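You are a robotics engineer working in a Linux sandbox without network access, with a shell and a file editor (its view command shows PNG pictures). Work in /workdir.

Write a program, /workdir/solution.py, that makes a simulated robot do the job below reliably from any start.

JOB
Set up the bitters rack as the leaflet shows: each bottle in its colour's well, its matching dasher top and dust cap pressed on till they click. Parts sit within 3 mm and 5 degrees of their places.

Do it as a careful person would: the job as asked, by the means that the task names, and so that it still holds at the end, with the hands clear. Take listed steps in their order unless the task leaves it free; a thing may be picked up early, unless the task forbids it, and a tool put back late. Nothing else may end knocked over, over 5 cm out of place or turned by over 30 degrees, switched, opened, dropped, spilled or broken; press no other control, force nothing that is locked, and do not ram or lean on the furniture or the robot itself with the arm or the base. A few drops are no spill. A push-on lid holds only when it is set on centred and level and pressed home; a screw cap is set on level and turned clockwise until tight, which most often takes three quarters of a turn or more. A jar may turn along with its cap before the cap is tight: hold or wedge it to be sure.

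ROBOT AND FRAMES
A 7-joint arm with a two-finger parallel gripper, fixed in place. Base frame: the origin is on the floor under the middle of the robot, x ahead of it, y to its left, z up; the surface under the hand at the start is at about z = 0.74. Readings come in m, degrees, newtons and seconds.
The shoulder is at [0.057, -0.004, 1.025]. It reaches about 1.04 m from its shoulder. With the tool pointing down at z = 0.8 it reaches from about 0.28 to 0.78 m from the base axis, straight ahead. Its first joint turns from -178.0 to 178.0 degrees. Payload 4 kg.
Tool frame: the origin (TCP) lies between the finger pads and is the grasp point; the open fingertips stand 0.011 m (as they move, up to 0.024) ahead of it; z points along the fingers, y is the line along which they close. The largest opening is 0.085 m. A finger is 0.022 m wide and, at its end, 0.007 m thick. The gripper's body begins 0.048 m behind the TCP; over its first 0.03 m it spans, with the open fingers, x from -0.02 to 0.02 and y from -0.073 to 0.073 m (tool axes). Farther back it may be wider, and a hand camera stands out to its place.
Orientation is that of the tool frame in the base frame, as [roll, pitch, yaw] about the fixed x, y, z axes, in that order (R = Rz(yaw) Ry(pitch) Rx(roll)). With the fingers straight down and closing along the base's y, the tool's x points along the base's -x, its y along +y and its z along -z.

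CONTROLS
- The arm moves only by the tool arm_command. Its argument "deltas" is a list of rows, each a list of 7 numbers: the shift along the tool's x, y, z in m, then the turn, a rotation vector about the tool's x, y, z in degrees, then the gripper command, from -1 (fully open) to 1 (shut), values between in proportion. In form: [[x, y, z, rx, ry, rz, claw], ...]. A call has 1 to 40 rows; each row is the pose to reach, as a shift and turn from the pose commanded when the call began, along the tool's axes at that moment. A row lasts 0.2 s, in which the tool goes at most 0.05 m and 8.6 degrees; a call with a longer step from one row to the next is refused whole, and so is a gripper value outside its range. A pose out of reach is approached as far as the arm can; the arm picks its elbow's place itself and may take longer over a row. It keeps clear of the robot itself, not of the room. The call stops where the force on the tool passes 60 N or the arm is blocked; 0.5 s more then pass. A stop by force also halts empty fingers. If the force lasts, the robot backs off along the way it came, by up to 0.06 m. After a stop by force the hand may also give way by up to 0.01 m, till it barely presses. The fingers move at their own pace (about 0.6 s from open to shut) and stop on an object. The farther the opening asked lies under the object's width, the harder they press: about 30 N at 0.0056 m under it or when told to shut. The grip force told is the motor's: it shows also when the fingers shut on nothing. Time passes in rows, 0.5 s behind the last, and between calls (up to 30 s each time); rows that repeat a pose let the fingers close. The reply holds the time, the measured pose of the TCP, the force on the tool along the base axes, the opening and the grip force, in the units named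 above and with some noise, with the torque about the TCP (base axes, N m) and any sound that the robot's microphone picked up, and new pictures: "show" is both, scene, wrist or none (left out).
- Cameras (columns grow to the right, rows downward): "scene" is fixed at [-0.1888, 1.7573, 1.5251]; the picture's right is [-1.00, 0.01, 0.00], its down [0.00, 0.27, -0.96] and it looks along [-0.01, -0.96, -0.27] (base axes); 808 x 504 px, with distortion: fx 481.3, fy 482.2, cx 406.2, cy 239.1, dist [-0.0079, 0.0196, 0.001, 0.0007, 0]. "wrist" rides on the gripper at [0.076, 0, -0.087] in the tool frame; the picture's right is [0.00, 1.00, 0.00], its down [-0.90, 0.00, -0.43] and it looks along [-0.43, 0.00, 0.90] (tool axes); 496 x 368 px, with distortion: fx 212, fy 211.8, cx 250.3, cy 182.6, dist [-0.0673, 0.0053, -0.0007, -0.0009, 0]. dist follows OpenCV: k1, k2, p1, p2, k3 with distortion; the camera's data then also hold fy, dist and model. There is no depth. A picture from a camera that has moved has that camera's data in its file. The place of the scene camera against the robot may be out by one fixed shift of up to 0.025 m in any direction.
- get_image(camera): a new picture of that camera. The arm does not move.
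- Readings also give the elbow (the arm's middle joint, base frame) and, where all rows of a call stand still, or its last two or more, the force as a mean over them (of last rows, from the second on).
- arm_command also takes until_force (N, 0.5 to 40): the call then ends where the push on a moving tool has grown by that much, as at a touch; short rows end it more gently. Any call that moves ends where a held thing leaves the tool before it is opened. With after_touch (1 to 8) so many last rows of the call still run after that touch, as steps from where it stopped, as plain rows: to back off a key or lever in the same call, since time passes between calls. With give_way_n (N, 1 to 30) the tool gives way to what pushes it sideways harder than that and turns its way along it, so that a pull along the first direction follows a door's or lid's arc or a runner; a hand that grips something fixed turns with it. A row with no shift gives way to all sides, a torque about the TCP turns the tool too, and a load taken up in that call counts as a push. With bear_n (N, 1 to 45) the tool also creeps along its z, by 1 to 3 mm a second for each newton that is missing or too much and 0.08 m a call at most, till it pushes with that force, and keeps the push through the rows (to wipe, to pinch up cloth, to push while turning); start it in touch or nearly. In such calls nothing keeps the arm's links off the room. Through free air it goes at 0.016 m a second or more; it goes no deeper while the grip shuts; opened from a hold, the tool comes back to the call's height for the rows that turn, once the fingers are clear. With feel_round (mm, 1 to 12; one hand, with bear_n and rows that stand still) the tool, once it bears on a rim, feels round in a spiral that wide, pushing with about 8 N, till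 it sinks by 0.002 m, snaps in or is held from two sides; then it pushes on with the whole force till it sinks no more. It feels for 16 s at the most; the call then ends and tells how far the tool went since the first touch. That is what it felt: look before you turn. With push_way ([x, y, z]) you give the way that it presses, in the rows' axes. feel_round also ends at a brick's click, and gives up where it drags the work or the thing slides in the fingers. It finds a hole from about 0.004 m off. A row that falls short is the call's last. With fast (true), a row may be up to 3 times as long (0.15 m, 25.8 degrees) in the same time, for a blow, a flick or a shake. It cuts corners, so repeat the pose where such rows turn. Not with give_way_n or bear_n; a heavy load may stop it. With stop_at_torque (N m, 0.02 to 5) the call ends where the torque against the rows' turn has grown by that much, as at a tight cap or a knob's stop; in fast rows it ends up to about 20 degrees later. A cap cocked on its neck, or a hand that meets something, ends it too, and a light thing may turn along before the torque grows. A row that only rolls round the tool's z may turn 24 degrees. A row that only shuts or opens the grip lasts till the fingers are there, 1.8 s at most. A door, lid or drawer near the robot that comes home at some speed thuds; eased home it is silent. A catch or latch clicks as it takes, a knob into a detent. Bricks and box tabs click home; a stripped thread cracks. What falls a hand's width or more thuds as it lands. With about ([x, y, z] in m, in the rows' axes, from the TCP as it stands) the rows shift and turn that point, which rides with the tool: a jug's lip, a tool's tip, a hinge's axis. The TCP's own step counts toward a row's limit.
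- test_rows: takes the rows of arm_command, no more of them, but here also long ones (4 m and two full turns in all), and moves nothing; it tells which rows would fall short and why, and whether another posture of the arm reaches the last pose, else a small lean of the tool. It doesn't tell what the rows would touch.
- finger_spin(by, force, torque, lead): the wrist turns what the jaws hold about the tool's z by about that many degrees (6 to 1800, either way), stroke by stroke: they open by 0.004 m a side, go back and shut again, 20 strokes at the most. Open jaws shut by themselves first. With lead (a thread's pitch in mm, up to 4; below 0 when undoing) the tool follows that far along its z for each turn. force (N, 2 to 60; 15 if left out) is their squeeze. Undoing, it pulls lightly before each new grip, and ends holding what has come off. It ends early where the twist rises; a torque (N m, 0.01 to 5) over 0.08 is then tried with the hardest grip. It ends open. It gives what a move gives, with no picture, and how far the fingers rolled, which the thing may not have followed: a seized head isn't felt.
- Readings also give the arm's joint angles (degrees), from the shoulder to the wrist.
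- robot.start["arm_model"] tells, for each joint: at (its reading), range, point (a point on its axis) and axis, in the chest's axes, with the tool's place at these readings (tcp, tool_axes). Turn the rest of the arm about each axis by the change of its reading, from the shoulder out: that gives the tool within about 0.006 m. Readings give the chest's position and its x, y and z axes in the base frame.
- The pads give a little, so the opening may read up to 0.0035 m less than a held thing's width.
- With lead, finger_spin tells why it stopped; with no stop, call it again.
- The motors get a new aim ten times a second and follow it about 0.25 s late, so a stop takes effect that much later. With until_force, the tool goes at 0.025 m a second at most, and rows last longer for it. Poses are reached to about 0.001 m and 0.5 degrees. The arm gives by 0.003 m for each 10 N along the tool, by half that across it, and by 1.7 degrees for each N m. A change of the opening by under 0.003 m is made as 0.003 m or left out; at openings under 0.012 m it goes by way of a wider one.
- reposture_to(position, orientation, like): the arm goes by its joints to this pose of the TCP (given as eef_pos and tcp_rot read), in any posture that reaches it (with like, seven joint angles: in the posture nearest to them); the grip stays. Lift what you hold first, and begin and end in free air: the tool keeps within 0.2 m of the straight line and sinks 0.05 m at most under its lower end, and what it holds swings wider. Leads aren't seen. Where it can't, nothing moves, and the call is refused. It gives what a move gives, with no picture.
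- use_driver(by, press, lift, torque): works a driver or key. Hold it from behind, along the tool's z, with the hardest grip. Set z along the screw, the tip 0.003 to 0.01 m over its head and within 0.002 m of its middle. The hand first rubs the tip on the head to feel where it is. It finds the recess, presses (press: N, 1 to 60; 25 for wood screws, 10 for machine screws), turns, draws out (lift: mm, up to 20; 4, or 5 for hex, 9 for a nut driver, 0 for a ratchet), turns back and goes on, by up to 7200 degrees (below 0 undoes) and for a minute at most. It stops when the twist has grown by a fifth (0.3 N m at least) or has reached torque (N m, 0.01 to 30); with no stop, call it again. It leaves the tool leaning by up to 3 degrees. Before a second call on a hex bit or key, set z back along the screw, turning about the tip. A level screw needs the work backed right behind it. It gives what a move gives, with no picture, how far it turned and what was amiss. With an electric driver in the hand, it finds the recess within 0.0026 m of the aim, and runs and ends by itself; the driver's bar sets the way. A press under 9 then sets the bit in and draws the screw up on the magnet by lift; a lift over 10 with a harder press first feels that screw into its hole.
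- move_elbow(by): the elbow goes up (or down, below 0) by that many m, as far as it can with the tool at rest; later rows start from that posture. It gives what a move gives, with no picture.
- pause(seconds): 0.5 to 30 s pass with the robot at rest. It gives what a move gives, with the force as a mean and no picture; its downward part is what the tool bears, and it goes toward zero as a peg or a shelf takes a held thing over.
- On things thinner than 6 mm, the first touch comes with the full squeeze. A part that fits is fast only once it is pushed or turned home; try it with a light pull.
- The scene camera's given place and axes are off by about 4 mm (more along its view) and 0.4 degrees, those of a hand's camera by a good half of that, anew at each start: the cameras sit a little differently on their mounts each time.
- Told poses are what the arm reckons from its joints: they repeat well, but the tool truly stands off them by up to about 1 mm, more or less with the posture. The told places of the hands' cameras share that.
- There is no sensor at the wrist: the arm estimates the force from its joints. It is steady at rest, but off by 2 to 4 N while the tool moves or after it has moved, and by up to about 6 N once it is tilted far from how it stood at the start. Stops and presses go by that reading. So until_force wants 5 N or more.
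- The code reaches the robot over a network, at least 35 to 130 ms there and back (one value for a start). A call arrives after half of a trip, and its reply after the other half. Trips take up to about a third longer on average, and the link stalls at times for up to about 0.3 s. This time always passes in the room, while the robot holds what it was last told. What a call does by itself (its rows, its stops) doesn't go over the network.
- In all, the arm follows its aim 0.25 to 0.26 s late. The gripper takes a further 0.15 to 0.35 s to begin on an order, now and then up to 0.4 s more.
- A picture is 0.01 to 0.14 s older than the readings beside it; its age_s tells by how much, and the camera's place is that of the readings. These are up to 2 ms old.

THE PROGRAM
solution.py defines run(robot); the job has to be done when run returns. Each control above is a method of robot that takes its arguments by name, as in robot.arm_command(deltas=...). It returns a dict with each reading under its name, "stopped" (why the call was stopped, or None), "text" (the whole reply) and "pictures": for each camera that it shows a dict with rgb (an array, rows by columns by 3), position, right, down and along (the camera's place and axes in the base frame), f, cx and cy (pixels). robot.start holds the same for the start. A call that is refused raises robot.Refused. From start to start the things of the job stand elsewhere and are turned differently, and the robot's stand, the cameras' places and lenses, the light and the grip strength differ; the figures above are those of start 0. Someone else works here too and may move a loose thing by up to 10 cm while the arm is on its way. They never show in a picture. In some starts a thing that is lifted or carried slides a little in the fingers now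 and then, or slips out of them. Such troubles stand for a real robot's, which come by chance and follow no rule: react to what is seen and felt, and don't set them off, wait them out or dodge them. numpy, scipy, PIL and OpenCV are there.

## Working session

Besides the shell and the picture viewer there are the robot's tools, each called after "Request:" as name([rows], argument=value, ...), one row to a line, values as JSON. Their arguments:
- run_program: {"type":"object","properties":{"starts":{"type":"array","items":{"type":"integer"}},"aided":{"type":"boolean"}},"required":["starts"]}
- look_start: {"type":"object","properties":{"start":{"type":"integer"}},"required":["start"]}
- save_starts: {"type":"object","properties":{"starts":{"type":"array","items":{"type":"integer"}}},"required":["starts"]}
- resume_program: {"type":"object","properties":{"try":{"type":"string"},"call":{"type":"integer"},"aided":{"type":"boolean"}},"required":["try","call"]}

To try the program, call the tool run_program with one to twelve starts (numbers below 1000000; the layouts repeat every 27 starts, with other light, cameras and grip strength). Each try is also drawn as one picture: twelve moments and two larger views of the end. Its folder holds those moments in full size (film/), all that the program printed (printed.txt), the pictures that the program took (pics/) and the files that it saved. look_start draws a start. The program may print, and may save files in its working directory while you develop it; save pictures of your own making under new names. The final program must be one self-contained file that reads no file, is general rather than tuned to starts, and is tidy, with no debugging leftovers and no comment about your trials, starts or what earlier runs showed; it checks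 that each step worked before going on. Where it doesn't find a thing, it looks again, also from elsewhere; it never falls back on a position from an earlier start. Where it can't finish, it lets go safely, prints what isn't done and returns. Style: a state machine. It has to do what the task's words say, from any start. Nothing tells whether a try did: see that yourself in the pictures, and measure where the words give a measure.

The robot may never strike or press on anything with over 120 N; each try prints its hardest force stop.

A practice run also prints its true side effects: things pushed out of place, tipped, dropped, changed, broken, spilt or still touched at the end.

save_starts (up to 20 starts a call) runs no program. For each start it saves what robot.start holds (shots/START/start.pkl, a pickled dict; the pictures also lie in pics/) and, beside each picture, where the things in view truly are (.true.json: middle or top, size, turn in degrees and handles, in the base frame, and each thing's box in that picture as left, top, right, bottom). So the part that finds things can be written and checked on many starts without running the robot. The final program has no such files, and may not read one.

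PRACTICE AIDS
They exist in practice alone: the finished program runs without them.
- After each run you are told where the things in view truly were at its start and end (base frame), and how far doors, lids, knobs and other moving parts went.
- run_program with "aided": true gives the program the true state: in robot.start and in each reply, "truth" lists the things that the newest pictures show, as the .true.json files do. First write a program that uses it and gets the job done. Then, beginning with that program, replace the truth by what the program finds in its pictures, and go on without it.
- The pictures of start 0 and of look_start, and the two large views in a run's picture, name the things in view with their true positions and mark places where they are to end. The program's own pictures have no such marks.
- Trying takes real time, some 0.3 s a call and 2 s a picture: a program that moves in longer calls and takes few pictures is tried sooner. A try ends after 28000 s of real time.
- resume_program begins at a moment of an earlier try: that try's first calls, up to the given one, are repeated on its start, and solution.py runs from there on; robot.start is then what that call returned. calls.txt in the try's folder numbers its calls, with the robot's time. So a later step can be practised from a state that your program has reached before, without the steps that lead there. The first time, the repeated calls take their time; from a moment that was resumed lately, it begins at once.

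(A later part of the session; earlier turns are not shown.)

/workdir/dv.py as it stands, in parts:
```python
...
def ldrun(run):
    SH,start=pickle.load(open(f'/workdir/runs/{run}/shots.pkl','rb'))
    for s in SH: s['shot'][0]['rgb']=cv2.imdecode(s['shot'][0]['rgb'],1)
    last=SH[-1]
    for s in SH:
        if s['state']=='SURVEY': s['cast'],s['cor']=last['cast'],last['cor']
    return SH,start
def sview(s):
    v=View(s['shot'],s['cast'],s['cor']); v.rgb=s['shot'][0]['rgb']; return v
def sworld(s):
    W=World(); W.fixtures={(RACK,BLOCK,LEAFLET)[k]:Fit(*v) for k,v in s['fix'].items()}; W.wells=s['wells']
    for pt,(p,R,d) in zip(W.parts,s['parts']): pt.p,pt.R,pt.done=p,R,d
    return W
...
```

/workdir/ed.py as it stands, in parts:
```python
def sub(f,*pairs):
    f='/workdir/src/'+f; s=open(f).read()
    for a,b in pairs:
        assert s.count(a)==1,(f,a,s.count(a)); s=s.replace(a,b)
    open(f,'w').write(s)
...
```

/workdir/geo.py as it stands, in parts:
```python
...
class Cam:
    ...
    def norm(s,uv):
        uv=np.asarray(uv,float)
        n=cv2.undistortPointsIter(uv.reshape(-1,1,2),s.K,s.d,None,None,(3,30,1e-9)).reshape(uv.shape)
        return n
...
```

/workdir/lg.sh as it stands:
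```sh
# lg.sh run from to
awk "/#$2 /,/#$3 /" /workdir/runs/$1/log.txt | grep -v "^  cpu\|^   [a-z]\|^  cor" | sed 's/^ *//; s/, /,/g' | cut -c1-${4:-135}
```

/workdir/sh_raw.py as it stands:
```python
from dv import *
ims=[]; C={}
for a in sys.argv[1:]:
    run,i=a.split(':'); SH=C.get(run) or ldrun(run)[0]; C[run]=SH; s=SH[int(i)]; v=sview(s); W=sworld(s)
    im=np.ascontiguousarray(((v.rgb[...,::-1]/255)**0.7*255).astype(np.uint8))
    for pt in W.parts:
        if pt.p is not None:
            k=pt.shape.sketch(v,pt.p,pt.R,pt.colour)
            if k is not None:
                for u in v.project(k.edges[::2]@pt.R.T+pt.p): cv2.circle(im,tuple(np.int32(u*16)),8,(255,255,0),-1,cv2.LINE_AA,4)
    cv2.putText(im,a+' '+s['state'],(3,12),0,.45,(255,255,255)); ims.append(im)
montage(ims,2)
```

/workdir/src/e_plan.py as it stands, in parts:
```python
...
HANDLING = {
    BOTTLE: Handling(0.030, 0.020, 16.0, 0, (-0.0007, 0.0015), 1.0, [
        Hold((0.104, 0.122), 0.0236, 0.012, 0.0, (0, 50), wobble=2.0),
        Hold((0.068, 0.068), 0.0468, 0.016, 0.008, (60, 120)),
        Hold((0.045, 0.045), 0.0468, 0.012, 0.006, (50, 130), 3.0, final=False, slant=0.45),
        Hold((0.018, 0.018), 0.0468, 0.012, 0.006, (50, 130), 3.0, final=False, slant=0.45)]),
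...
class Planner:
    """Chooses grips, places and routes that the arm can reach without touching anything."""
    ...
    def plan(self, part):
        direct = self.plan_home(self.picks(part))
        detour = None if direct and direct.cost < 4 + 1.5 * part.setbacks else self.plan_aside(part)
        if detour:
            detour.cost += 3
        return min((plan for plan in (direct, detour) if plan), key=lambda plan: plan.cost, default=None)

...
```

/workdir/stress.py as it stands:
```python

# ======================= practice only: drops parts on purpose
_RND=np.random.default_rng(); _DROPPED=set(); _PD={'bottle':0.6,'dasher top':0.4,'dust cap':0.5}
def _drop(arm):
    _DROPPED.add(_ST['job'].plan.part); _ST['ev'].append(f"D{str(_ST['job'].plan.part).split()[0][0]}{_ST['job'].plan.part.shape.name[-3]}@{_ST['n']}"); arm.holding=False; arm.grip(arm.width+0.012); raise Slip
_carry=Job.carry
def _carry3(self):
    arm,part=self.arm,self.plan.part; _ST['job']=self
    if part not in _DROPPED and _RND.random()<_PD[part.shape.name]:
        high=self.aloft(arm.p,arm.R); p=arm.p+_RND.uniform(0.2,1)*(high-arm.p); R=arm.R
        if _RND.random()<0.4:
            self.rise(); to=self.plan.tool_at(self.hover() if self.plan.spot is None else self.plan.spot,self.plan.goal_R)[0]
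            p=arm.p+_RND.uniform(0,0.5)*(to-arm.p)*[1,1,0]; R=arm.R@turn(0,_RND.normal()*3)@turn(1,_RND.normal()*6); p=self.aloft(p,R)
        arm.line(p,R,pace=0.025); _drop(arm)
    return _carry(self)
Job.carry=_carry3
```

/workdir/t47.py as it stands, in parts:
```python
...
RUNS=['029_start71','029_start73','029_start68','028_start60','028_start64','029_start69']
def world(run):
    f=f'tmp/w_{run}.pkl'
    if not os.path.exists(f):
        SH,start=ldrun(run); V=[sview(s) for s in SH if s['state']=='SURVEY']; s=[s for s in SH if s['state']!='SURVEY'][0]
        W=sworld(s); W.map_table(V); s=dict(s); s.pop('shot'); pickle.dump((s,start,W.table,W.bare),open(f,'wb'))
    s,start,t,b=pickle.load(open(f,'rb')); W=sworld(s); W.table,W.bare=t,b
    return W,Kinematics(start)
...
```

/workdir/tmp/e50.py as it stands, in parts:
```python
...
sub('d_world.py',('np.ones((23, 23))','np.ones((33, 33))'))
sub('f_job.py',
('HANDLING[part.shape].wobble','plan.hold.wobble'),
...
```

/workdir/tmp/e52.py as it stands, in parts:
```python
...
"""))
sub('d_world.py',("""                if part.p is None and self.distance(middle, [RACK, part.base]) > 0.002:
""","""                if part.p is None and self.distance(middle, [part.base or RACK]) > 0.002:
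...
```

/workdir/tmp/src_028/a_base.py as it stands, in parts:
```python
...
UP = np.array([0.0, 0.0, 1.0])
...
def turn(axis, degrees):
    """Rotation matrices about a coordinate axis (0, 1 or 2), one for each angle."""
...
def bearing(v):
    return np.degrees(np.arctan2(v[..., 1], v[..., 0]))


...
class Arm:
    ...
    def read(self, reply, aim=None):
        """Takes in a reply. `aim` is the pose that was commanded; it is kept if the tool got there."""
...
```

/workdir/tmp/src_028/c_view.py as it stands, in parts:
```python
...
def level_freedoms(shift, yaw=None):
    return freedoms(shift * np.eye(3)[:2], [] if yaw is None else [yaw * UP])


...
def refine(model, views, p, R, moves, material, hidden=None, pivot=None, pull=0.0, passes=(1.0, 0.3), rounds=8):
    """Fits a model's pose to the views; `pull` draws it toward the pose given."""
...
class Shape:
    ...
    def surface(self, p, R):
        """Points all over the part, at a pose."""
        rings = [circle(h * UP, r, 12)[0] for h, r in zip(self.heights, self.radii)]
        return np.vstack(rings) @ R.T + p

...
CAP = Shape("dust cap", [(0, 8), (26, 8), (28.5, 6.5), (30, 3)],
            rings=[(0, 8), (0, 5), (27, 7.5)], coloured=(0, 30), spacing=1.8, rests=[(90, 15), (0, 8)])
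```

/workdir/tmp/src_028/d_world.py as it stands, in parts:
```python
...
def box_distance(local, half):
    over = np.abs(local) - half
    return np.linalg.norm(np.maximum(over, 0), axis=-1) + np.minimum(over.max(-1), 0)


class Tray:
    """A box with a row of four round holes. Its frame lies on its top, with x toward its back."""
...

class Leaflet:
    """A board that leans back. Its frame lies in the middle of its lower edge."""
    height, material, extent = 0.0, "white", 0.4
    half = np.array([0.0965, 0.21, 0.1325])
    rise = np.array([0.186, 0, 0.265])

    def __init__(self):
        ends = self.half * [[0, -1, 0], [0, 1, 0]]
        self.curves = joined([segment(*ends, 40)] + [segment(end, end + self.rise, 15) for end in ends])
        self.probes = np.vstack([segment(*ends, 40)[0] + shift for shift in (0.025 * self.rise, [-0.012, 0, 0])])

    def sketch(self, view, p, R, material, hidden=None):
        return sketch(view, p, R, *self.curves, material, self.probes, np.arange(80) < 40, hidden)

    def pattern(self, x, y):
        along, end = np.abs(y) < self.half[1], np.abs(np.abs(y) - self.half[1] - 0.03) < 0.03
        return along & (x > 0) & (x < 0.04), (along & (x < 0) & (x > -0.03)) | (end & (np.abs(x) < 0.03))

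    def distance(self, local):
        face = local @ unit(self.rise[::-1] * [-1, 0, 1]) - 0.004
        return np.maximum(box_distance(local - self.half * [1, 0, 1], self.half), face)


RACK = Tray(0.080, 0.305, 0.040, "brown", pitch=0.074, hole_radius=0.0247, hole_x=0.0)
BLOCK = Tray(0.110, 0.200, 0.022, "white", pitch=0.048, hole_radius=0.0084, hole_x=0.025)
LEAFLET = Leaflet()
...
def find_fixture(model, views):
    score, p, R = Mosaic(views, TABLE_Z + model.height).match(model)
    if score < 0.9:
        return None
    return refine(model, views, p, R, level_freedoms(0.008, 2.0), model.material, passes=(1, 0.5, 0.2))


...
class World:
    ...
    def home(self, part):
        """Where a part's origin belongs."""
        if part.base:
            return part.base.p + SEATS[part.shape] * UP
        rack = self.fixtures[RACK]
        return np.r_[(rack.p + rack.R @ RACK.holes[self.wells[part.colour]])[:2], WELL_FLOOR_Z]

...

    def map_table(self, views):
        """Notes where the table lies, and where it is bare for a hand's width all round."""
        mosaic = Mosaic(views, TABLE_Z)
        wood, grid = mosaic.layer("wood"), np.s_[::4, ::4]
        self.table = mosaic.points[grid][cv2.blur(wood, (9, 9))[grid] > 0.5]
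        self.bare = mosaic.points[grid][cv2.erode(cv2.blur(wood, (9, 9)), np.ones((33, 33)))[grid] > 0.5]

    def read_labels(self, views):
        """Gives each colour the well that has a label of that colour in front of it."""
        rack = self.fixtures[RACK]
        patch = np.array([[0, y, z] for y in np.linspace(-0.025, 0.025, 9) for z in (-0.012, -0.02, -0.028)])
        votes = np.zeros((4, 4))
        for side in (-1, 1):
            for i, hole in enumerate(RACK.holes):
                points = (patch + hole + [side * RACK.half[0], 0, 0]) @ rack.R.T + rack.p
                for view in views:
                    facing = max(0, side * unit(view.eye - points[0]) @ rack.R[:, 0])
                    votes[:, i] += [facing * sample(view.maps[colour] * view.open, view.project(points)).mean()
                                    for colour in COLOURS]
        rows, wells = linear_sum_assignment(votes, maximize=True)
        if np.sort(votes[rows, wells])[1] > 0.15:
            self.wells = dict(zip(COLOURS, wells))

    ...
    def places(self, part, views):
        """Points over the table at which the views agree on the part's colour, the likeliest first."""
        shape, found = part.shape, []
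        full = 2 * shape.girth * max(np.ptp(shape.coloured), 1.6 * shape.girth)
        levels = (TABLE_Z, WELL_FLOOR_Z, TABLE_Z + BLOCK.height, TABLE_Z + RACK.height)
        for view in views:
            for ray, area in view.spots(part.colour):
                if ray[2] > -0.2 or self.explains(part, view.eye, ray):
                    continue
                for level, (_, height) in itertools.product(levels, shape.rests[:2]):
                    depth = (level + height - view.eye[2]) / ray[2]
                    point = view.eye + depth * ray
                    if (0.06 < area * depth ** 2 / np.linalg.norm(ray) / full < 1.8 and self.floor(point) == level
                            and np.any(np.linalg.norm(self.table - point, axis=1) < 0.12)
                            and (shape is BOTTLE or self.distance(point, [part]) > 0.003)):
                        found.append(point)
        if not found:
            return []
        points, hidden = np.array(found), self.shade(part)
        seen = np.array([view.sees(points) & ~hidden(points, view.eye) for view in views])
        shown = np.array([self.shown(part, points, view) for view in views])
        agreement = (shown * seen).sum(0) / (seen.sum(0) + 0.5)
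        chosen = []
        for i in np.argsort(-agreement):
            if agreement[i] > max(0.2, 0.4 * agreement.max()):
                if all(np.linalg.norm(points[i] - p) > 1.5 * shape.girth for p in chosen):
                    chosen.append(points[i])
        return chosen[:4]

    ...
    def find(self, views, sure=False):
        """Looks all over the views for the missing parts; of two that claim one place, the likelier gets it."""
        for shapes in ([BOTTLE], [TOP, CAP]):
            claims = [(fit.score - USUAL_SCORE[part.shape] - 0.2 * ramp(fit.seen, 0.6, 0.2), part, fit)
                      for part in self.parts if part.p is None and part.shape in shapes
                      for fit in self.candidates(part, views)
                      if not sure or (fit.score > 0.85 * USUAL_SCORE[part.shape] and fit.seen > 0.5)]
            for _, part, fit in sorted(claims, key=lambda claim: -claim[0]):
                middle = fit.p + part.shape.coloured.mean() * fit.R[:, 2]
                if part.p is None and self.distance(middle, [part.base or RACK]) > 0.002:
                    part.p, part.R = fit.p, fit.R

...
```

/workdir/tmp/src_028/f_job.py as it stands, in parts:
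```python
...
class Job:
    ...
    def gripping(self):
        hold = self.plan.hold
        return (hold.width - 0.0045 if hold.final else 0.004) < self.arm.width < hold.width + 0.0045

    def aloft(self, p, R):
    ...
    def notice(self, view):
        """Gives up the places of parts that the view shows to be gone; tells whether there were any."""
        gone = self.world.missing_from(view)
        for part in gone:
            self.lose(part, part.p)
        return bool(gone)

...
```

```bash
cd /workdir; python3 sh_raw.py 031_start22:74 031_start22:75 031_start22:76; python3 - <<'E'
exec(open('/workdir/dv.py').read())
SH,start=ldrun('031_start22')
for i in (62,66,70,74,75,76,77,80,90):
    s=SH[i]; print(i,s['n'],[(t['name'][:6],np.round(t['centre'],3).tolist(),t.get('turn_deg',t.get('yaw')),t.get('tilt')) for t in s['truth'] if t['name']=='drying block' or (t['name']=='dust cap' and t['centre'][2]<0.85)])
print(SH[74]['truth'][0].keys())
E
```

```text
62 315 [('dust c', [0.634, -0.449, 0.777], -72.0, 0), ('dust c', [0.649, -0.495, 0.777], -72.0, 0), ('dust c', [0.602, -0.337, 0.77], 12.0, 91), ('drying', [0.655, -0.417, 0.756], -72.0, 0)]
66 335 [('dust c', [0.705, -0.475, 0.77], 0.0, 91), ('dust c', [0.649, -0.494, 0.777], -72.0, 0), ('dust c', [0.602, -0.337, 0.77], 12.0, 91), ('drying', [0.655, -0.417, 0.756], -72.0, 0)]
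70 354 [('dust c', [0.705, -0.475, 0.77], 0.0, 91), ('dust c', [0.649, -0.496, 0.777], -76.0, 0), ('dust c', [0.602, -0.337, 0.77], 12.0, 91), ('drying', [0.655, -0.417, 0.756], -72.0, 0)]
74 379 [('dust c', [0.445, -0.249, 0.748], -80.0, 90), ('dust c', [0.705, -0.475, 0.77], 0.0, 91), ('dust c', [0.602, -0.337, 0.77], 12.0, 91), ('drying', [0.655, -0.417, 0.756], -72.0, 0)]
75 381 [('dust c', [0.445, -0.249, 0.748], -80.0, 90), ('dust c', [0.705, -0.475, 0.77], 0.0, 91), ('dust c', [0.602, -0.337, 0.77], 12.0, 91), ('drying', [0.655, -0.417, 0.756], -72.0, 0)]
76 389 [('dust c', [0.445, -0.249, 0.748], -80.0, 90), ('dust c', [0.807, -0.41, 0.748], 174.0, 90), ('dust c', [0.773, -0.397, 0.748], 173.0, 90), ('drying', [0.602, -0.316, 0.756], -72.0, 0)]
77 393 [('dust c', [0.445, -0.249, 0.748], -80.0, 90), ('drying', [0.602, -0.316, 0.756], -72.0, 0)]
80 410 [('dust c', [0.513, -0.139, 0.748], -51.0, 89), ('dust c', [0.807, -0.41, 0.748], 174.0, 90), ('dust c', [0.773, -0.397, 0.748], 173.0, 90), ('drying', [0.602, -0.316, 0.756], -72.0, 0)]
90 478 [('drying', [0.602, -0.316, 0.756], -72.0, 0)]
dict_keys(['name', 'centre', 'size', 'yaw', 'tilt', 'foot_top_z'])
```

View /workdir/tmp/a.png

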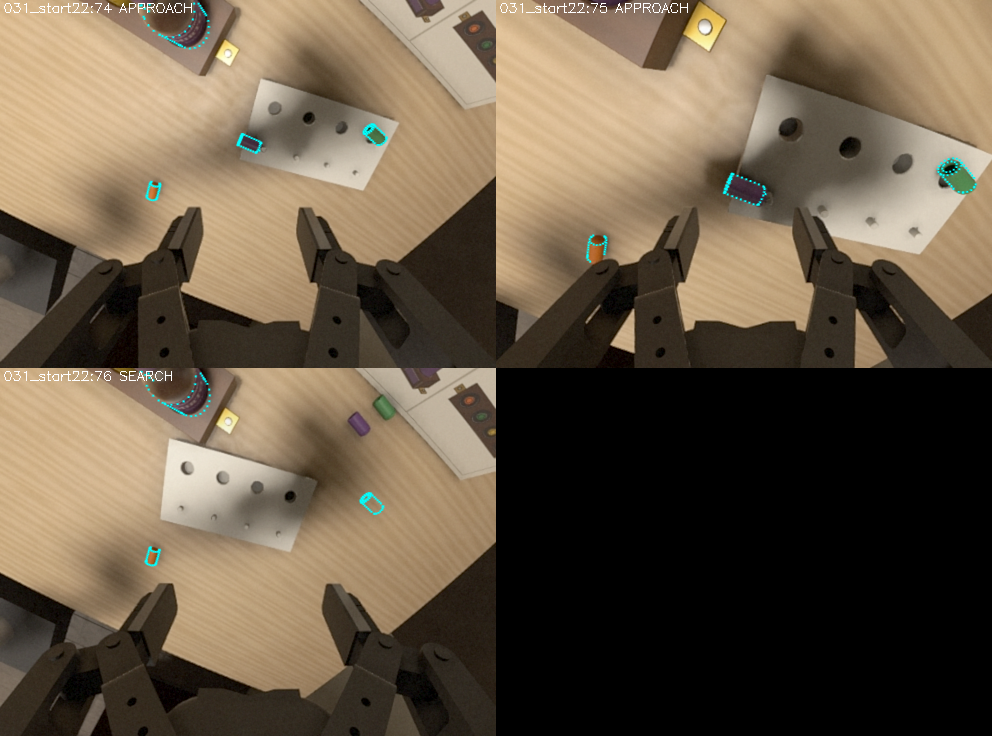

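```bash
cd /workdir; for f in runs/0*/log.txt; do r=$(basename $(dirname $f)); grep -h EVENTS $f | grep -v "'D[pygo]" | grep -o "lose [a-z]* [a-z ]* in [A-Z]*" | grep -v RECOVER | sed "s/lose [a-z]* //"; done | sort | uniq -c; python3 - <<'E'
exec(open('/workdir/dv.py').read())
SH,start=ldrun('031_start22'); print([t for t in SH[74]['truth'] if t['name']=='drying block'])
E
```

```text
      2 bottle in ALIGN
      6 bottle in CHOOSE
     12 dasher top in APPROACH
      8 dasher top in CHOOSE
      3 dasher top in SEARCH
      1 dasher top in VERIFY
[{'name': 'drying block', 'centre': [0.655, -0.417, 0.756], 'size': [0.2, 0.11, 0.032], 'yaw': -72.0, 'tilt': 0, 'foot_top_z': [0.74, 0.772]}]
```

```bash
cd /workdir; cat > tmp/e56.py <<'E'
from ed import *
sub('d_world.py',
('''class Leaflet:
''','''class Block(Tray):
    """A tray with a low peg in front of each hole; the caps stand on these."""

    def distance(self, local):
        pegs = box_distance(local[:, None] - self.holes + [0.055, 0, 0], np.array([0.0035, 0.0035, 0.01]))
        return np.minimum(super().distance(local), pegs.min(1))


class Leaflet:
'''),
("BLOCK = Tray(","BLOCK = Block("),
("self.distance(point, [part]) > 0.003","self.distance(point, [part, BLOCK]) > 0.003"),
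("self.distance(middle, [part.base or RACK]) > 0.002","self.distance(middle, [part.base or RACK, BLOCK]) > 0.002"),
('''    def map_table(self, views):
''','''    def follow_block(self, views):
        """Finds the block anew if it has been moved."""
        old = self.fixtures.get(BLOCK)
        still = old and refine(BLOCK, views, old.p, old.R, level_freedoms(0.0015, 0.3), BLOCK.material)
        if still and still.seen > 0.5 and not still.good:
            fit = find_fixture(BLOCK, views)
            if fit and fit.score > still.score + 0.2 and np.linalg.norm(fit.p - old.p) < 0.15:
                self.fixtures[BLOCK] = fit

    def map_table(self, views):
'''))
sub('f_job.py',
('''        hold = self.plan.hold
        return (hold.width - 0.0045 if hold.final else 0.004) < self.arm.width < hold.width + 0.0045
''','''        """Tells whether the opening fits the part; one that is only set aside may have turned in the fingers."""
        hold = self.plan.hold
        least = hold.width if hold.final else min(other.width for other in HANDLING[self.plan.part.shape].holds)
        return least - 0.0045 < self.arm.width < hold.width + 0.0045
'''),
('''            for view in views:
                self.notice(view)
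            world.find(views, sure=True)
''','''            world.follow_block(views)
            for view in views:
                self.notice(view)
            world.find(views, sure=True)
'''))
E
python3 -c "exec(open('tmp/e56.py').read())"; awk 'length>120{print FILENAME": "FNR}' src/*.py
cat > t50.py <<'E'
exec(open('dv.py').read())
for run in sys.argv[1:]:
    SH,start=ldrun(run); out=[]
    for i,s in enumerate(SH):
        if s['state']=='SEARCH':
            W=sworld(s); v=[sview(s)]; old=W.fixtures[BLOCK]; st=refine(BLOCK,v,old.p,old.R,level_freedoms(0.0015,0.3),'white')
            W.follow_block(v); new=W.fixtures[BLOCK]
            if st.seen>0.5: out.append(f"{i}:e{st.edges:.2f}m{st.material:.2f}"+('' if new is old else f"->{new.p.round(3)} {bearing(new.R[:,0]):.0f} s{new.score:.2f}"))
    print(run,' '.join(out))
E
python3 t50.py 031_start22 031_start11 026_start1 026_start4 026_start13 027_start53 029_start71
```

```text
031_start22 57:e0.61m0.77 60:e0.70m0.95 63:e0.65m0.88 64:e0.65m0.94 65:e0.61m0.92 68:e0.59m0.80 76:e0.14m-0.05->[ 0.602 -0.315  0.762] 18 s0.87
031_start11 54:e0.66m0.93 61:e0.63m0.79 62:e0.65m0.94 63:e0.60m0.83 66:e0.58m0.74 67:e0.64m0.89 68:e0.58m0.76 69:e0.66m0.89 70:e0.61m0.87 71:e0.64m0.92 72:e0.63m0.88 77:e0.58m0.75 80:e0.59m0.76
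026_start1 13:e0.64m0.88 15:e0.65m0.93 16:e0.65m0.97 17:e0.62m0.97 18:e0.62m0.94 19:e0.67m0.96 24:e0.66m0.94 40:e0.60m0.61 43:e0.67m0.96 46:e0.60m0.88 69:e0.63m0.96
026_start4 22:e0.38m0.61 24:e0.68m0.97 25:e0.68m0.97 26:e0.66m0.97 27:e0.66m0.94 28:e0.72m0.96 33:e0.75m0.94 34:e0.69m0.93 35:e0.62m0.77 36:e0.70m0.96 37:e0.68m0.96 40:e0.71m0.95 63:e0.68m0.97 65:e0.68m0.97 66:e0.66m0.97 67:e0.66m0.94 68:e0.66m0.84 73:e0.75m0.94 74:e0.69m0.93 75:e0.61m0.76 76:e0.70m0.96 77:e0.67m0.96 80:e0.72m0.95 87:e0.68m0.94 88:e0.65m0.93 89:e0.68m0.97 90:e0.66m0.97 91:e0.67m0.94 92:e0.66m0.84 97:e0.75m0.94 98:e0.69m0.93 99:e0.61m0.77 100:e0.70m0.96 101:e0.68m0.96 104:e0.72m0.95 117:e0.55m0.61 124:e0.61m0.82 127:e0.60m0.81 130:e0.66m0.82
026_start13 42:e0.63m0.86 63:e0.58m0.82
027_start53 30:e0.69m0.85 40:e0.64m0.90 41:e0.68m0.97 42:e0.65m0.97 43:e0.69m0.97 44:e0.64m0.97 45:e0.66m0.94 46:e0.70m0.94 61:e0.64m0.78 66:e0.69m0.93 67:e0.74m0.94 70:e0.70m0.94 71:e0.66m0.94 72:e0.64m0.97 73:e0.69m0.97
029_start71 47:e0.71m0.92 48:e0.71m0.92
```

```bash
cd /workdir; cat > t51.py <<'E'
exec(open('t47.py').read().split("if __name__")[0])
def case2(a):
    kind,seed=a; rng=np.random.default_rng(seed); W,kin=world(RUNS[seed%len(RUNS)]); part=W.parts[6+kind]
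    for p in W.parts:
        if p is not part and p.shape is not CAP: p.p,p.R,p.done=W.home(p) if (p.base is None or p.base.p is not None) else None,np.eye(3),True
    f=W.fixtures[BLOCK]
    if kind==1: W.parts[8].p=None if seed%2 else W.parts[8].p
    if seed>=0:
      for _ in range(999):
        rise,h=part.shape.rests[0 if kind==1 else 1]; R=turn(2,rng.uniform(0,360))@turn(1,90-rise); l=rng.uniform(-1,1,3)*[0.05,0.095,0]; m=f.p+f.R@l+h*UP
        part.p,part.R=m-part.shape.coloured.mean()*R[:,2],R
        pegs=(BLOCK.holes-[0.055,0,-0.008])@f.R.T+f.p
        if part.shape.distance((pegs-part.p)@R).min()>0.0035 and W.distance(part.shape.surface(part.p,R),[part,BLOCK]).min()>0: break
    pl=Planner(kin,W).plan(part)
    return pl is not None,seed,(l.round(3).tolist() if seed>=0 else None),pl and pl.hold.width,pl and round(pl.cost,1)
import collections
with Pool(2) as p:
    for kind in (2,1):
        res=p.map(case2,[(kind,s) for s in range(48)]); print(kind,[r[1:3] for r in res if not r[0]],collections.Counter(r[3] for r in res))
for run in RUNS:
    W,kin=world(run)
    for p in W.parts:
        if p.shape is not CAP: p.p,p.R,p.done=W.home(p),np.eye(3),True
    out=[]
    for p in W.parts[2::3]:
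        pl=Planner(kin,W).plan(p); out.append((round(float(pl.cost),1),round(float(pl.opening),3))); p.p,p.done=W.home(p),True
    print(run,out)
E
time python3 t51.py
```

```text
2 [] Counter({0.016: 32, 0.03: 15, 0.034: 1})
1 [] Counter({0.026: 39, 0.012: 9})
029_start71 [(0.3, 0.04), (0.5, 0.04), (0.5, 0.04), (0.5, 0.04)]
029_start73 [(0.5, 0.04), (0.6, 0.04), (0.6, 0.04), (0.6, 0.04)]
029_start68 [(0.4, 0.04), (0.5, 0.04), (0.5, 0.04), (0.5, 0.04)]
028_start60 [(0.6, 0.04), (0.4, 0.04), (0.5, 0.04), (0.6, 0.04)]
028_start64 [(0.5, 0.04), (0.4, 0.04), (0.5, 0.04), (0.5, 0.04)]
029_start69 [(0.4, 0.04), (0.8, 0.04), (0.9, 0.04), (0.5, 0.04)]
real	1m32.503s
user	2m24.220s
sys	0m3.519s
```

```bash
cd /workdir; sh lg.sh 031_start7 28 40 150 | grep -v "^route\|^shot"; grep -n -A14 "^SEARCH" runs/031_start7/log.txt | grep "yellow dasher\|orange dasher" | head -4;  sed -n 1,40p runs/031_start7/log.txt | grep "dasher"; grep "dasher top \[" runs/031_start22/log.txt | grep orange | head -3
```

```text
#28 t84.3 p[0.6539,-0.3461,0.9176] w0.0428 F[0.9,0.7,1.8] q[-30,54,-2,45,3,75,144]  
#29 t85.3 p[0.654,-0.346,0.9177] w0.0428 F[0.8,0.7,1.8] q[-30,54,-2,45,3,75,144]  
#30 t86.0 p[0.654,-0.346,0.9178] w0.0428 F[0.8,0.8,1.8] q[-30,54,-2,45,3,75,144]  
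observe True d[-0.9,-0.3,0.0] a0.4 err[1.0,-0.8,0.0] tilt 90.0/90
#31 t92.9 p[0.653,-0.3458,0.8248] w0.0428 F[1.8,0.5,2.8] q[-31,58,-2,53,4,62,144]  
#32 t93.7 p[0.6532,-0.3459,0.8253] w0.0428 F[1.7,0.5,2.8] q[-31,58,-2,53,4,62,144]  
observe True d[-0.3,0.3,0.0] a4.1 err[0.5,-0.3,0.0] tilt 90.0/90
GRASP yellow dasher top
#33 t96.7 p[0.6527,-0.3459,0.8256] w0.0428 F[2.2,0.1,2.6] q[-30,58,-1,53,3,62,140]  
#34 t99.3 p[0.6523,-0.3457,0.7852] w0.0428 F[1.2,0.5,3.2] q[-30,61,-1,55,4,58,140]  
#35 t101.0 p[0.6542,-0.346,0.7909] w0.0 F[2.1,0.4,6.7] q[-30,60,-1,55,4,58,140]  
RECOVER yellow dasher top
#36 t102.6 p[0.6543,-0.3459,0.7906] w0.0428 F[1.5,0.2,1.2] q[-30,60,-2,55,4,57,140]  
LOSE yellow dasher top [0.654,-0.346,0.791]
#37 t104.7 p[0.6544,-0.346,0.7908] w0.0428 F[1.5,0.2,1.1] q[-30,60,-2,55,4,57,140]  
CHOOSE 
SEARCH 
#38 t106.7 p[0.6536,-0.3458,0.9123] w0.0428 F[1.2,0.2,1.4] q[-30,54,-2,45,4,74,140]  
#39 t108.5 p[0.6535,-0.3458,0.9121] w0.0852 F[1.3,0.2,1.6] q[-30,54,-2,45,4,74,140]  
#40 t109.3 p[0.6535,-0.3458,0.9121] w0.0852 F[1.2,0.1,1.6] q[-30,54,-2,45,4,74,140]  
94-   yellow dasher top [0.665, -0.344, 0.754] [-0.79, -0.45, 0.41]
142-   yellow dasher top [0.665, -0.344, 0.754] [-0.79, -0.45, 0.41]
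390-   yellow dasher top [0.665, -0.344, 0.754] [-0.79, -0.45, 0.41]
722-   yellow dasher top [0.63, -0.177, 0.884] [0.0, 0.0, 1.0]
   orange dasher top [0.573, -0.222, 0.754] [0.28, 0.87, 0.41]
  LOSE orange dasher top [0.561, -0.234, 0.783]
   orange dasher top [0.566, -0.189, 0.753] [-0.04, 1.0, 0.0]
```

```bash
cd /workdir; cp -r src tmp/src_032; cat src/*.py devlog.py stress.py > solution.py; echo "_PD.update({'bottle':0.3,'dasher top':0.3,'dust cap':1.0})" >> solution.py
```

```text
(no output)
```

Request:
run_program(starts=[22,9,14,17,20], aided=true)

```text
start 22: the program ran to its end; ended at 1031 s after 473 calls; force stops 0; side effects: none; picture: runs/032_start22/film.png
truly, at the start (base frame, m): bitters bottle middle [0.508, -0.015, 0.804], turned 1.0 degrees; bitters bottle middle [0.886, 0.05, 0.804], turned -110.0 degrees; bitters bottle middle [0.59, 0.18, 0.804], turned -93.0 degrees; bitters bottle middle [0.389, 0.116, 0.804], turned 157.0 degrees; dasher top middle [0.573, -0.218, 0.756], turned -160.0 degrees; dust cap middle [0.62, -0.403, 0.777], turned -72.0 degrees; dasher top middle [0.421, -0.273, 0.753], turned -136.0 degrees; dasher top middle [0.516, -0.315, 0.753], turned 125.0 degrees; dust cap middle [0.605, -0.358, 0.777], turned -72.0 degrees
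truly, at the end (base frame, m): bitters bottle middle [0.681, 0.021, 0.814], turned 1.0 degrees; bitters bottle middle [0.68, -0.053, 0.814], turned -96.0 degrees; bitters bottle middle [0.68, -0.127, 0.814], turned -101.0 degrees; bitters bottle middle [0.681, -0.201, 0.814], turned 160.0 degrees; dasher top middle [0.681, 0.021, 0.888], turned 125.0 degrees; dust cap middle [0.681, 0.021, 0.905], turned -64.0 degrees; dasher top middle [0.68, -0.053, 0.888], turned 176.0 degrees; dust cap middle [0.68, -0.053, 0.905], turned 158.0 degrees; dasher top middle [0.68, -0.127, 0.888], turned 1.0 degrees; dust cap middle [0.68, -0.127, 0.905], turned -35.0 degrees; dasher top middle [0.681, -0.201, 0.888], turned -165.0 degrees; dust cap middle [0.681, -0.201, 0.906], turned -70.0 degrees
The rack is set up.
cpu 215 refused@128; Dgt@155; Dyt@170; APPROACH>CHOOSE@209; Dpc@289; Doc@304; Dgc@328; Dyc@343; APPROACH>CHOOSE@352; refused@409; APPROACH>CHOOSE@434

start 9: the program ran to its end; ended at 1003 s after 458 calls; force stops 0; side effects: none; picture: runs/032_start9/film.png
truly, at the start (base frame, m): bitters bottle middle [0.465, 0.163, 0.804], turned -32.0 degrees; bitters bottle middle [0.855, 0.395, 0.804], turned 103.0 degrees; bitters bottle middle [0.674, 0.273, 0.804], turned -76.0 degrees; bitters bottle middle [0.746, 0.163, 0.804], turned 164.0 degrees; dasher top middle [0.679, -0.45, 0.756], turned 5.0 degrees; dust cap middle [0.534, -0.21, 0.777], turned -70.0 degrees; dasher top middle [0.572, 0.154, 0.753], turned -163.0 degrees; dust cap middle [0.55, -0.255, 0.777], turned -70.0 degrees; dasher top middle [0.5, -0.008, 0.753], turned -155.0 degrees; dasher top middle [0.727, -0.195, 0.753], turned 60.0 degrees; dust cap middle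 [0.518, -0.165, 0.777], turned -70.0 degrees
truly, at the end (base frame, m): bitters bottle middle [0.68, 0.121, 0.814], turned -34.0 degrees; bitters bottle middle [0.68, 0.048, 0.814], turned 44.0 degrees; bitters bottle middle [0.68, -0.027, 0.814], turned -76.0 degrees; bitters bottle middle [0.68, -0.101, 0.814], turned 134.0 degrees; dasher top middle [0.68, 0.121, 0.888], turned 91.0 degrees; dust cap middle [0.68, 0.121, 0.905], turned -78.0 degrees; dasher top middle [0.68, 0.048, 0.888], turned 175.0 degrees; dust cap middle [0.68, 0.048, 0.905], turned -121.0 degrees; dasher top middle [0.68, -0.027, 0.888], turned -167.0 degrees; dust cap middle [0.68, -0.027, 0.905], turned -44.0 degrees; dasher top middle [0.68, -0.101, 0.888], turned -165.0 degrees; dust cap middle [0.68, -0.101, 0.905], turned -88.0 degrees; drying block middle [0.57, -0.222, 0.756], turned -70.0 degrees; leaflet middle [0.906, -0.196, 0.873], turned -94.0 degrees
The rack is set up.
cpu 220 Dot@56; Dyt@161; Dpt@176; Dgt@245; APPROACH>CHOOSE@254; Dyc@293; Dgc@308; Doc@323; Dpc@339; APPROACH>CHOOSE@347

start 14: the program ran to its end; ended at 1362 s after 612 calls; force stops 0; side effects: none; picture: runs/032_start14/film.png
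truly, at the start (base frame, m): bitters bottle middle [0.462, 0.114, 0.804], turned 72.0 degrees; bitters bottle middle [0.446, -0.046, 0.804], turned 104.0 degrees; bitters bottle middle [0.661, 0.216, 0.804], turned -108.0 degrees; bitters bottle middle [0.511, 0.225, 0.804], turned -91.0 degrees; dasher top middle [0.515, -0.197, 0.756], turned -3.0 degrees; dust cap middle [0.551, -0.36, 0.777], turned -91.0 degrees; dasher top middle [0.378, -0.506, 0.753], turned -137.0 degrees; dust cap middle [0.55, -0.408, 0.777], turned -91.0 degrees; dasher top middle [0.43, -0.358, 0.753], turned 131.0 degrees; dust cap middle [0.549, -0.456, 0.777], turned -91.0 degrees; dasher top middle [0.463, -0.533, 0.753], turned -139.0 degrees; dust cap middle [0.552, -0.312, 0.777], turned -91.0 degrees; drying block middle [0.58, -0.384, 0.756], turned -91.0 degrees
truly, at the end (base frame, m): bitters bottle middle [0.63, 0.021, 0.814], turned 79.0 degrees; bitters bottle middle [0.63, -0.053, 0.814], turned 92.0 degrees; bitters bottle middle [0.63, -0.128, 0.814], turned -105.0 degrees; bitters bottle middle [0.63, -0.202, 0.814], turned 179.0 degrees; dasher top middle [0.63, 0.021, 0.888], turned 18.0 degrees; dust cap middle [0.63, 0.021, 0.905], turned -171.0 degrees; dasher top middle [0.63, -0.053, 0.888], turned -132.0 degrees; dust cap middle [0.631, -0.052, 0.906], turned -94.0 degrees; dasher top middle [0.63, -0.128, 0.888], turned -121.0 degrees; dust cap middle [0.63, -0.128, 0.905], turned -61.0 degrees; dasher top middle [0.63, -0.202, 0.888], turned -119.0 degrees; dust cap middle [0.63, -0.202, 0.905], turned -96.0 degrees; drying block middle [0.58, -0.384, 0.756], turned -92.0 degrees
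The rack is set up.
cpu 270 Dyt@36; Dot@51; Dgt@65; APPROACH>CHOOSE@155; Dyt@206; Dgt@221; refused@238; refused@239; refused@269; aside yellowT; Dpc@373; Dgc@388; Doc@403; Dyc@419; APPROACH>CHOOSE@475; aside orangeC; INSERT>SET_DOWN@565

start 17: the program ran to its end; ended at 944 s after 437 calls; force stops 0; side effects: none; picture: runs/032_start17/film.png
truly, at the start (base frame, m): bitters bottle middle [0.591, 0.021, 0.804], turned -50.0 degrees; bitters bottle middle [0.591, 0.493, 0.804], turned -135.0 degrees; bitters bottle middle [0.588, 0.405, 0.804], turned -47.0 degrees; bitters bottle middle [0.586, 0.234, 0.804], turned -16.0 degrees; dasher top middle [0.471, 0.061, 0.756], turned -67.0 degrees; dust cap middle [0.652, -0.244, 0.777], turned -87.0 degrees; dust cap middle [0.655, -0.292, 0.777], turned -87.0 degrees; dasher top middle [0.539, -0.182, 0.753], turned 123.0 degrees; dust cap middle [0.658, -0.339, 0.777], turned -87.0 degrees; dasher top middle [0.49, -0.288, 0.753], turned -97.0 degrees; dust cap middle [0.65, -0.196, 0.777], turned -87.0 degrees; drying block middle [0.684, -0.266, 0.756], turned -87.0 degrees; leaflet middle [0.876, -0.269, 0.873], turned -89.0 degrees
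truly, at the end (base frame, m): bitters bottle middle [0.68, 0.171, 0.814], turned -49.0 degrees; bitters bottle middle [0.681, 0.097, 0.814], turned 165.0 degrees; bitters bottle middle [0.681, 0.023, 0.814], turned -46.0 degrees; bitters bottle middle [0.681, -0.051, 0.814], turned -16.0 degrees; dasher top middle [0.68, 0.171, 0.888], turned -180.0 degrees; dust cap middle [0.68, 0.171, 0.905], turned -90.0 degrees; dasher top middle [0.681, 0.097, 0.888], turned 134.0 degrees; dust cap middle [0.681, 0.097, 0.905], turned -85.0 degrees; dasher top middle [0.681, 0.023, 0.888], turned -71.0 degrees; dust cap middle [0.681, 0.023, 0.905], turned 39.0 degrees; dasher top middle [0.681, -0.051, 0.888], turned -143.0 degrees; dust cap middle [0.681, -0.051, 0.905], turned -100.0 degrees
The rack is set up.
cpu 195 aside greenT; APPROACH>CHOOSE@32; aside greenT; refused@162; Dyt@188; APPROACH>CHOOSE@198; Dgt@208; Dpc@282; Dgc@297; Doc@312; Dyc@326

start 20: the program ran to its end; ended at 1059 s after 506 calls; force stops 0; side effects: none; picture: runs/032_start20/film.png
truly, at the start (base frame, m): bitters bottle middle [0.584, 0.285, 0.804], turned 131.0 degrees; bitters bottle middle [0.566, 0.015, 0.804], turned 8.0 degrees; bitters bottle middle [0.507, 0.177, 0.804], turned 95.0 degrees; bitters bottle middle [0.329, 0.204, 0.804], turned -10.0 degrees; dasher top middle [0.411, -0.109, 0.756], turned 34.0 degrees; dust cap middle [0.534, -0.303, 0.777], turned -94.0 degrees; dasher top middle [0.702, 0.004, 0.753], turned -39.0 degrees; dust cap middle [0.531, -0.351, 0.777], turned -94.0 degrees; dasher top middle [0.496, -0.131, 0.753], turned 146.0 degrees; dust cap middle [0.527, -0.399, 0.777], turned -94.0 degrees; dasher top middle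 [0.703, -0.254, 0.753], turned 38.0 degrees; dust cap middle [0.538, -0.255, 0.777], turned -94.0 degrees
truly, at the end (base frame, m): bitters bottle middle [0.631, 0.07, 0.814], turned 131.0 degrees; bitters bottle middle [0.63, -0.003, 0.814], turned 16.0 degrees; bitters bottle middle [0.63, -0.077, 0.814], turned 50.0 degrees; bitters bottle middle [0.63, -0.151, 0.814], turned -10.0 degrees; dasher top middle [0.631, 0.07, 0.888], turned 137.0 degrees; dust cap middle [0.631, 0.07, 0.905], turned -88.0 degrees; dasher top middle [0.631, -0.003, 0.888], turned -177.0 degrees; dust cap middle [0.631, -0.003, 0.906], turned -77.0 degrees; dasher top middle [0.63, -0.077, 0.888], turned -180.0 degrees; dust cap middle [0.63, -0.077, 0.905], turned -38.0 degrees; dasher top middle [0.63, -0.151, 0.888], turned 167.0 degrees; dust cap middle [0.63, -0.151, 0.905], turned -93.0 degrees
The rack is set up.
cpu 236 aside greenT; Dgt@122; Dot@178; Dpt@193; Dgt@235; Dpc@340; Dyc@356; Dgc@378; Doc@392
```

```bash
cd /workdir; cat src/*.py > solution.py; python3 -c "import ast;ast.parse(open('solution.py').read())"; wc -l solution.py; awk 'length>120{print FNR}' solution.py; grep -n "open(\|pickle\|truth\|start [0-9]\|trial\b.*#\|TODO\|debug" solution.py | grep -v "trial" ; grep -n "print(" solution.py; python3 -m pyflakes solution.py 2>&1 | head; python3 - <<'E'
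import re,ast,collections
s=open('/workdir/solution.py').read(); t=ast.parse(s); c=collections.Counter(re.findall(r'[A-Za-z_]\w*',s))
names=[n.name for n in ast.walk(t) if isinstance(n,(ast.FunctionDef,ast.ClassDef))]+[x.id for n in t.body if isinstance(n,ast.Assign) for y in n.targets for x in ast.walk(y) if isinstance(x,ast.Name)]
print([n for n in names if c[n]<2 and n.upper() not in c])
E
sed -n '/^class Hold/,/^class Planner/p' solution.py; md5sum solution.py; cp solution.py tmp/final_033.py
```

```text
1844 solution.py
1405:            print(f"The robot refused an order: {refusal}")
1835:        print("Not done: " + ", ".join(left) if left else "The rack is set up.")
python3.13: No module named pyflakes
['__str__']
class Hold:
    """A place at which the fingers can take a part, from all sides."""
    heights: tuple  # the lowest that a finger may go, and the highest that the contact may lie
    width: float
    bite: float  # from the contact to the fingertips
    spare: float  # how much of the bite may be given up to keep the fingertips off the table
    leans: tuple = (0, 130)  # between the fingers and the part's axis
    cost: float = 0.0
    final: bool = True  # whether the part can go home while it is held so
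    endwise: bool = False  # whether the fingers close along the part's axis
    slant: float = 0.3  # the sine of the most by which one finger may stand over the other
    wobble: float = 4.5  # the least turn in the hand that a picture tells for sure, in degrees
    skew: float = 0.0  # how far the fingers may close out of square: a makeshift for a part against a wall


@dataclass
class Handling:
    depth: float  # how far the part goes into its place
    hover: float  # the gap at which the camera sees both the part and its place
    force: float  # the push with which it is put in
    lean: float  # the best angle between the fingers and the part's axis
    ranging: tuple  # by how much a picture overrates its distance in the hand, and the doubt in that
    trust: float  # the weight of a picture of its place, taken while it hovers
    holds: list
    crown: float = None  # the height of the face on which it is pressed home
    straddle: float = None  # the opening with which it is pressed


HANDLING = {
    BOTTLE: Handling(0.030, 0.020, 16.0, 0, (-0.0007, 0.0015), 1.0, [
        Hold((0.104, 0.122), 0.0236, 0.012, 0.0, (0, 50), wobble=2.0),
        Hold((0.068, 0.068), 0.0468, 0.016, 0.008, (60, 120)),
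        Hold((0.045, 0.045), 0.0468, 0.012, 0.006, (50, 130), 3.0, final=False, slant=0.45),
        Hold((0.018, 0.018), 0.0468, 0.012, 0.006, (50, 130), 3.0, final=False, slant=0.45)]),
    TOP: Handling(0.016, 0.040, 7.0, 70, (0.002, 0.004), 0.3, [
        Hold((-0.005, 0.007), 0.026, 0.009, 0.004, (50, 130), wobble=3.0),
        Hold((-0.007, -0.007), 0.026, 0.008, 0.004, (50, 130), 2.5, final=False),
        Hold((0.0, 0.0), 0.012, -0.0082, 0.0, cost=1.5, final=False, endwise=True, slant=0.45),
        Hold((-0.025, -0.025), 0.015, 0.005, 0.003, (50, 130), 3.0, final=False),
        Hold((0.025, 0.025), 0.008, 0.007, 0.003, (50, 130), 3.0, final=False),
        Hold((0.0, 0.0), 0.019, -0.0082, 0.0, cost=4.0, final=False, endwise=True, slant=0.45, skew=22)],
        crown=0.006, straddle=0.0136),
    CAP: Handling(0.024, 0.025, 7.0, 0, (0.003, 0.004), 0.8, [
        Hold((0.009, 0.021), 0.016, 0.008, 0.005),
        Hold((0.015, 0.015), 0.030, 0.007, 0.004, cost=4.0, final=False, endwise=True, slant=0.45),
        Hold((0.015, 0.015), 0.034, 0.007, 0.004, cost=5.0, final=False, endwise=True, skew=24),
        Hold((0.005, 0.005), 0.028, 0.007, 0.004, (70, 110), 5.0, final=False, skew=30),
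        Hold((0.024, 0.024), 0.028, 0.007, 0.004, (70, 110), 5.0, final=False, skew=30)],
        crown=0.030, straddle=0.0)}
GAPS = ((0.012, 0.0), (0.007, 0.2), (0.004, 0.6), (0.0025, 1.2))  # between a finger and the part, with its cost
BOTTLE_BALANCE = 0.055  # the height of its centre of mass; a lying bottle held far from it may swing
STAND_OFF = 0.04  # the last stretch to a part is straight down
ARCHES = ((0, 0), (0, -8), (-10, 5), (0, -16), (-20, 15), (-10, -12), (-30, 25), (0, -30))  # shoulder and elbow
YAWS = turn(2, np.arange(0, 360, 15))
SPINS = np.vstack([YAWS, turn(2, [-23, -7, 7, 23, 157, 173, 187, 203])])


@dataclass
class Plan:
    """How a part is to be held, and where and how turned it is to be put down."""
    part: Part
    hold: Hold
    contact: np.ndarray  # between the pads, in the part's frame
    grip_p: np.ndarray  # the tool's pose in the part's frame
    grip_R: np.ndarray
    cost: float
    opening: float = FULL_OPENING
    release: float = FULL_OPENING
    q: np.ndarray = None
    spot: np.ndarray = None  # a place on the table; None when the part goes home
    goal_R: np.ndarray = None
    source: tuple = None  # the part's pose before it was taken

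    def tool_at(self, p, R):
        return p + R @ self.grip_p, R @ self.grip_R

    def part_at(self, tool_p, tool_R):
        R = tool_R @ self.grip_R.T
        return tool_p - R @ self.grip_p, R

    def regrip(self, tool_p, tool_R, p, R):
        self.grip_p, self.grip_R = (tool_p - p) @ R, R.T @ tool_R


def grips(shape, hold):
    """All the ways to take a part at one of its holds, in the part's frame."""
    low, high = hold.heights
    ways = []
    if hold.endwise:
        aside = 0.0075 if hold.skew else 0.005
        for side, shift in itertools.product((-90, 90), (-aside, 0, aside)):
            ways.append((low, turn(0, side) @ turn(1, 90), shift, 100 * abs(shift)))
    for lean in range(-130, 131, 10):
        if not hold.endwise and hold.leans[0] <= abs(lean) <= hold.leans[1]:
            corner = hold.bite * max(np.cos(np.radians(lean)), 0) + 0.011 * abs(np.sin(np.radians(lean)))
            cost = abs(abs(lean) - HANDLING[shape].lean) / 30 + max(0, -lean) / 60
            ways.append((min(low + corner, high), tool_frame(0, lean), 0.0, cost))
    for (height, square, shift, cost), skew in itertools.product(ways, np.unique(hold.skew * np.linspace(-1, 1, 5))):
        frame, cost = square @ turn(2, skew), cost + abs(skew) / 30
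        p = height * UP + frame @ [shift, 0, hold.bite - fingertip_reach(hold.width)]
        if shape.distance(hand_body(hold.width + 0.002)[0] @ frame.T + p).min() >= 0:
            yield from ((height * UP, spin @ p, spin @ frame, cost + hold.cost) for spin in SPINS)


class Planner:
15baf16bb71a27963802195d4e18cc51  solution.py
```

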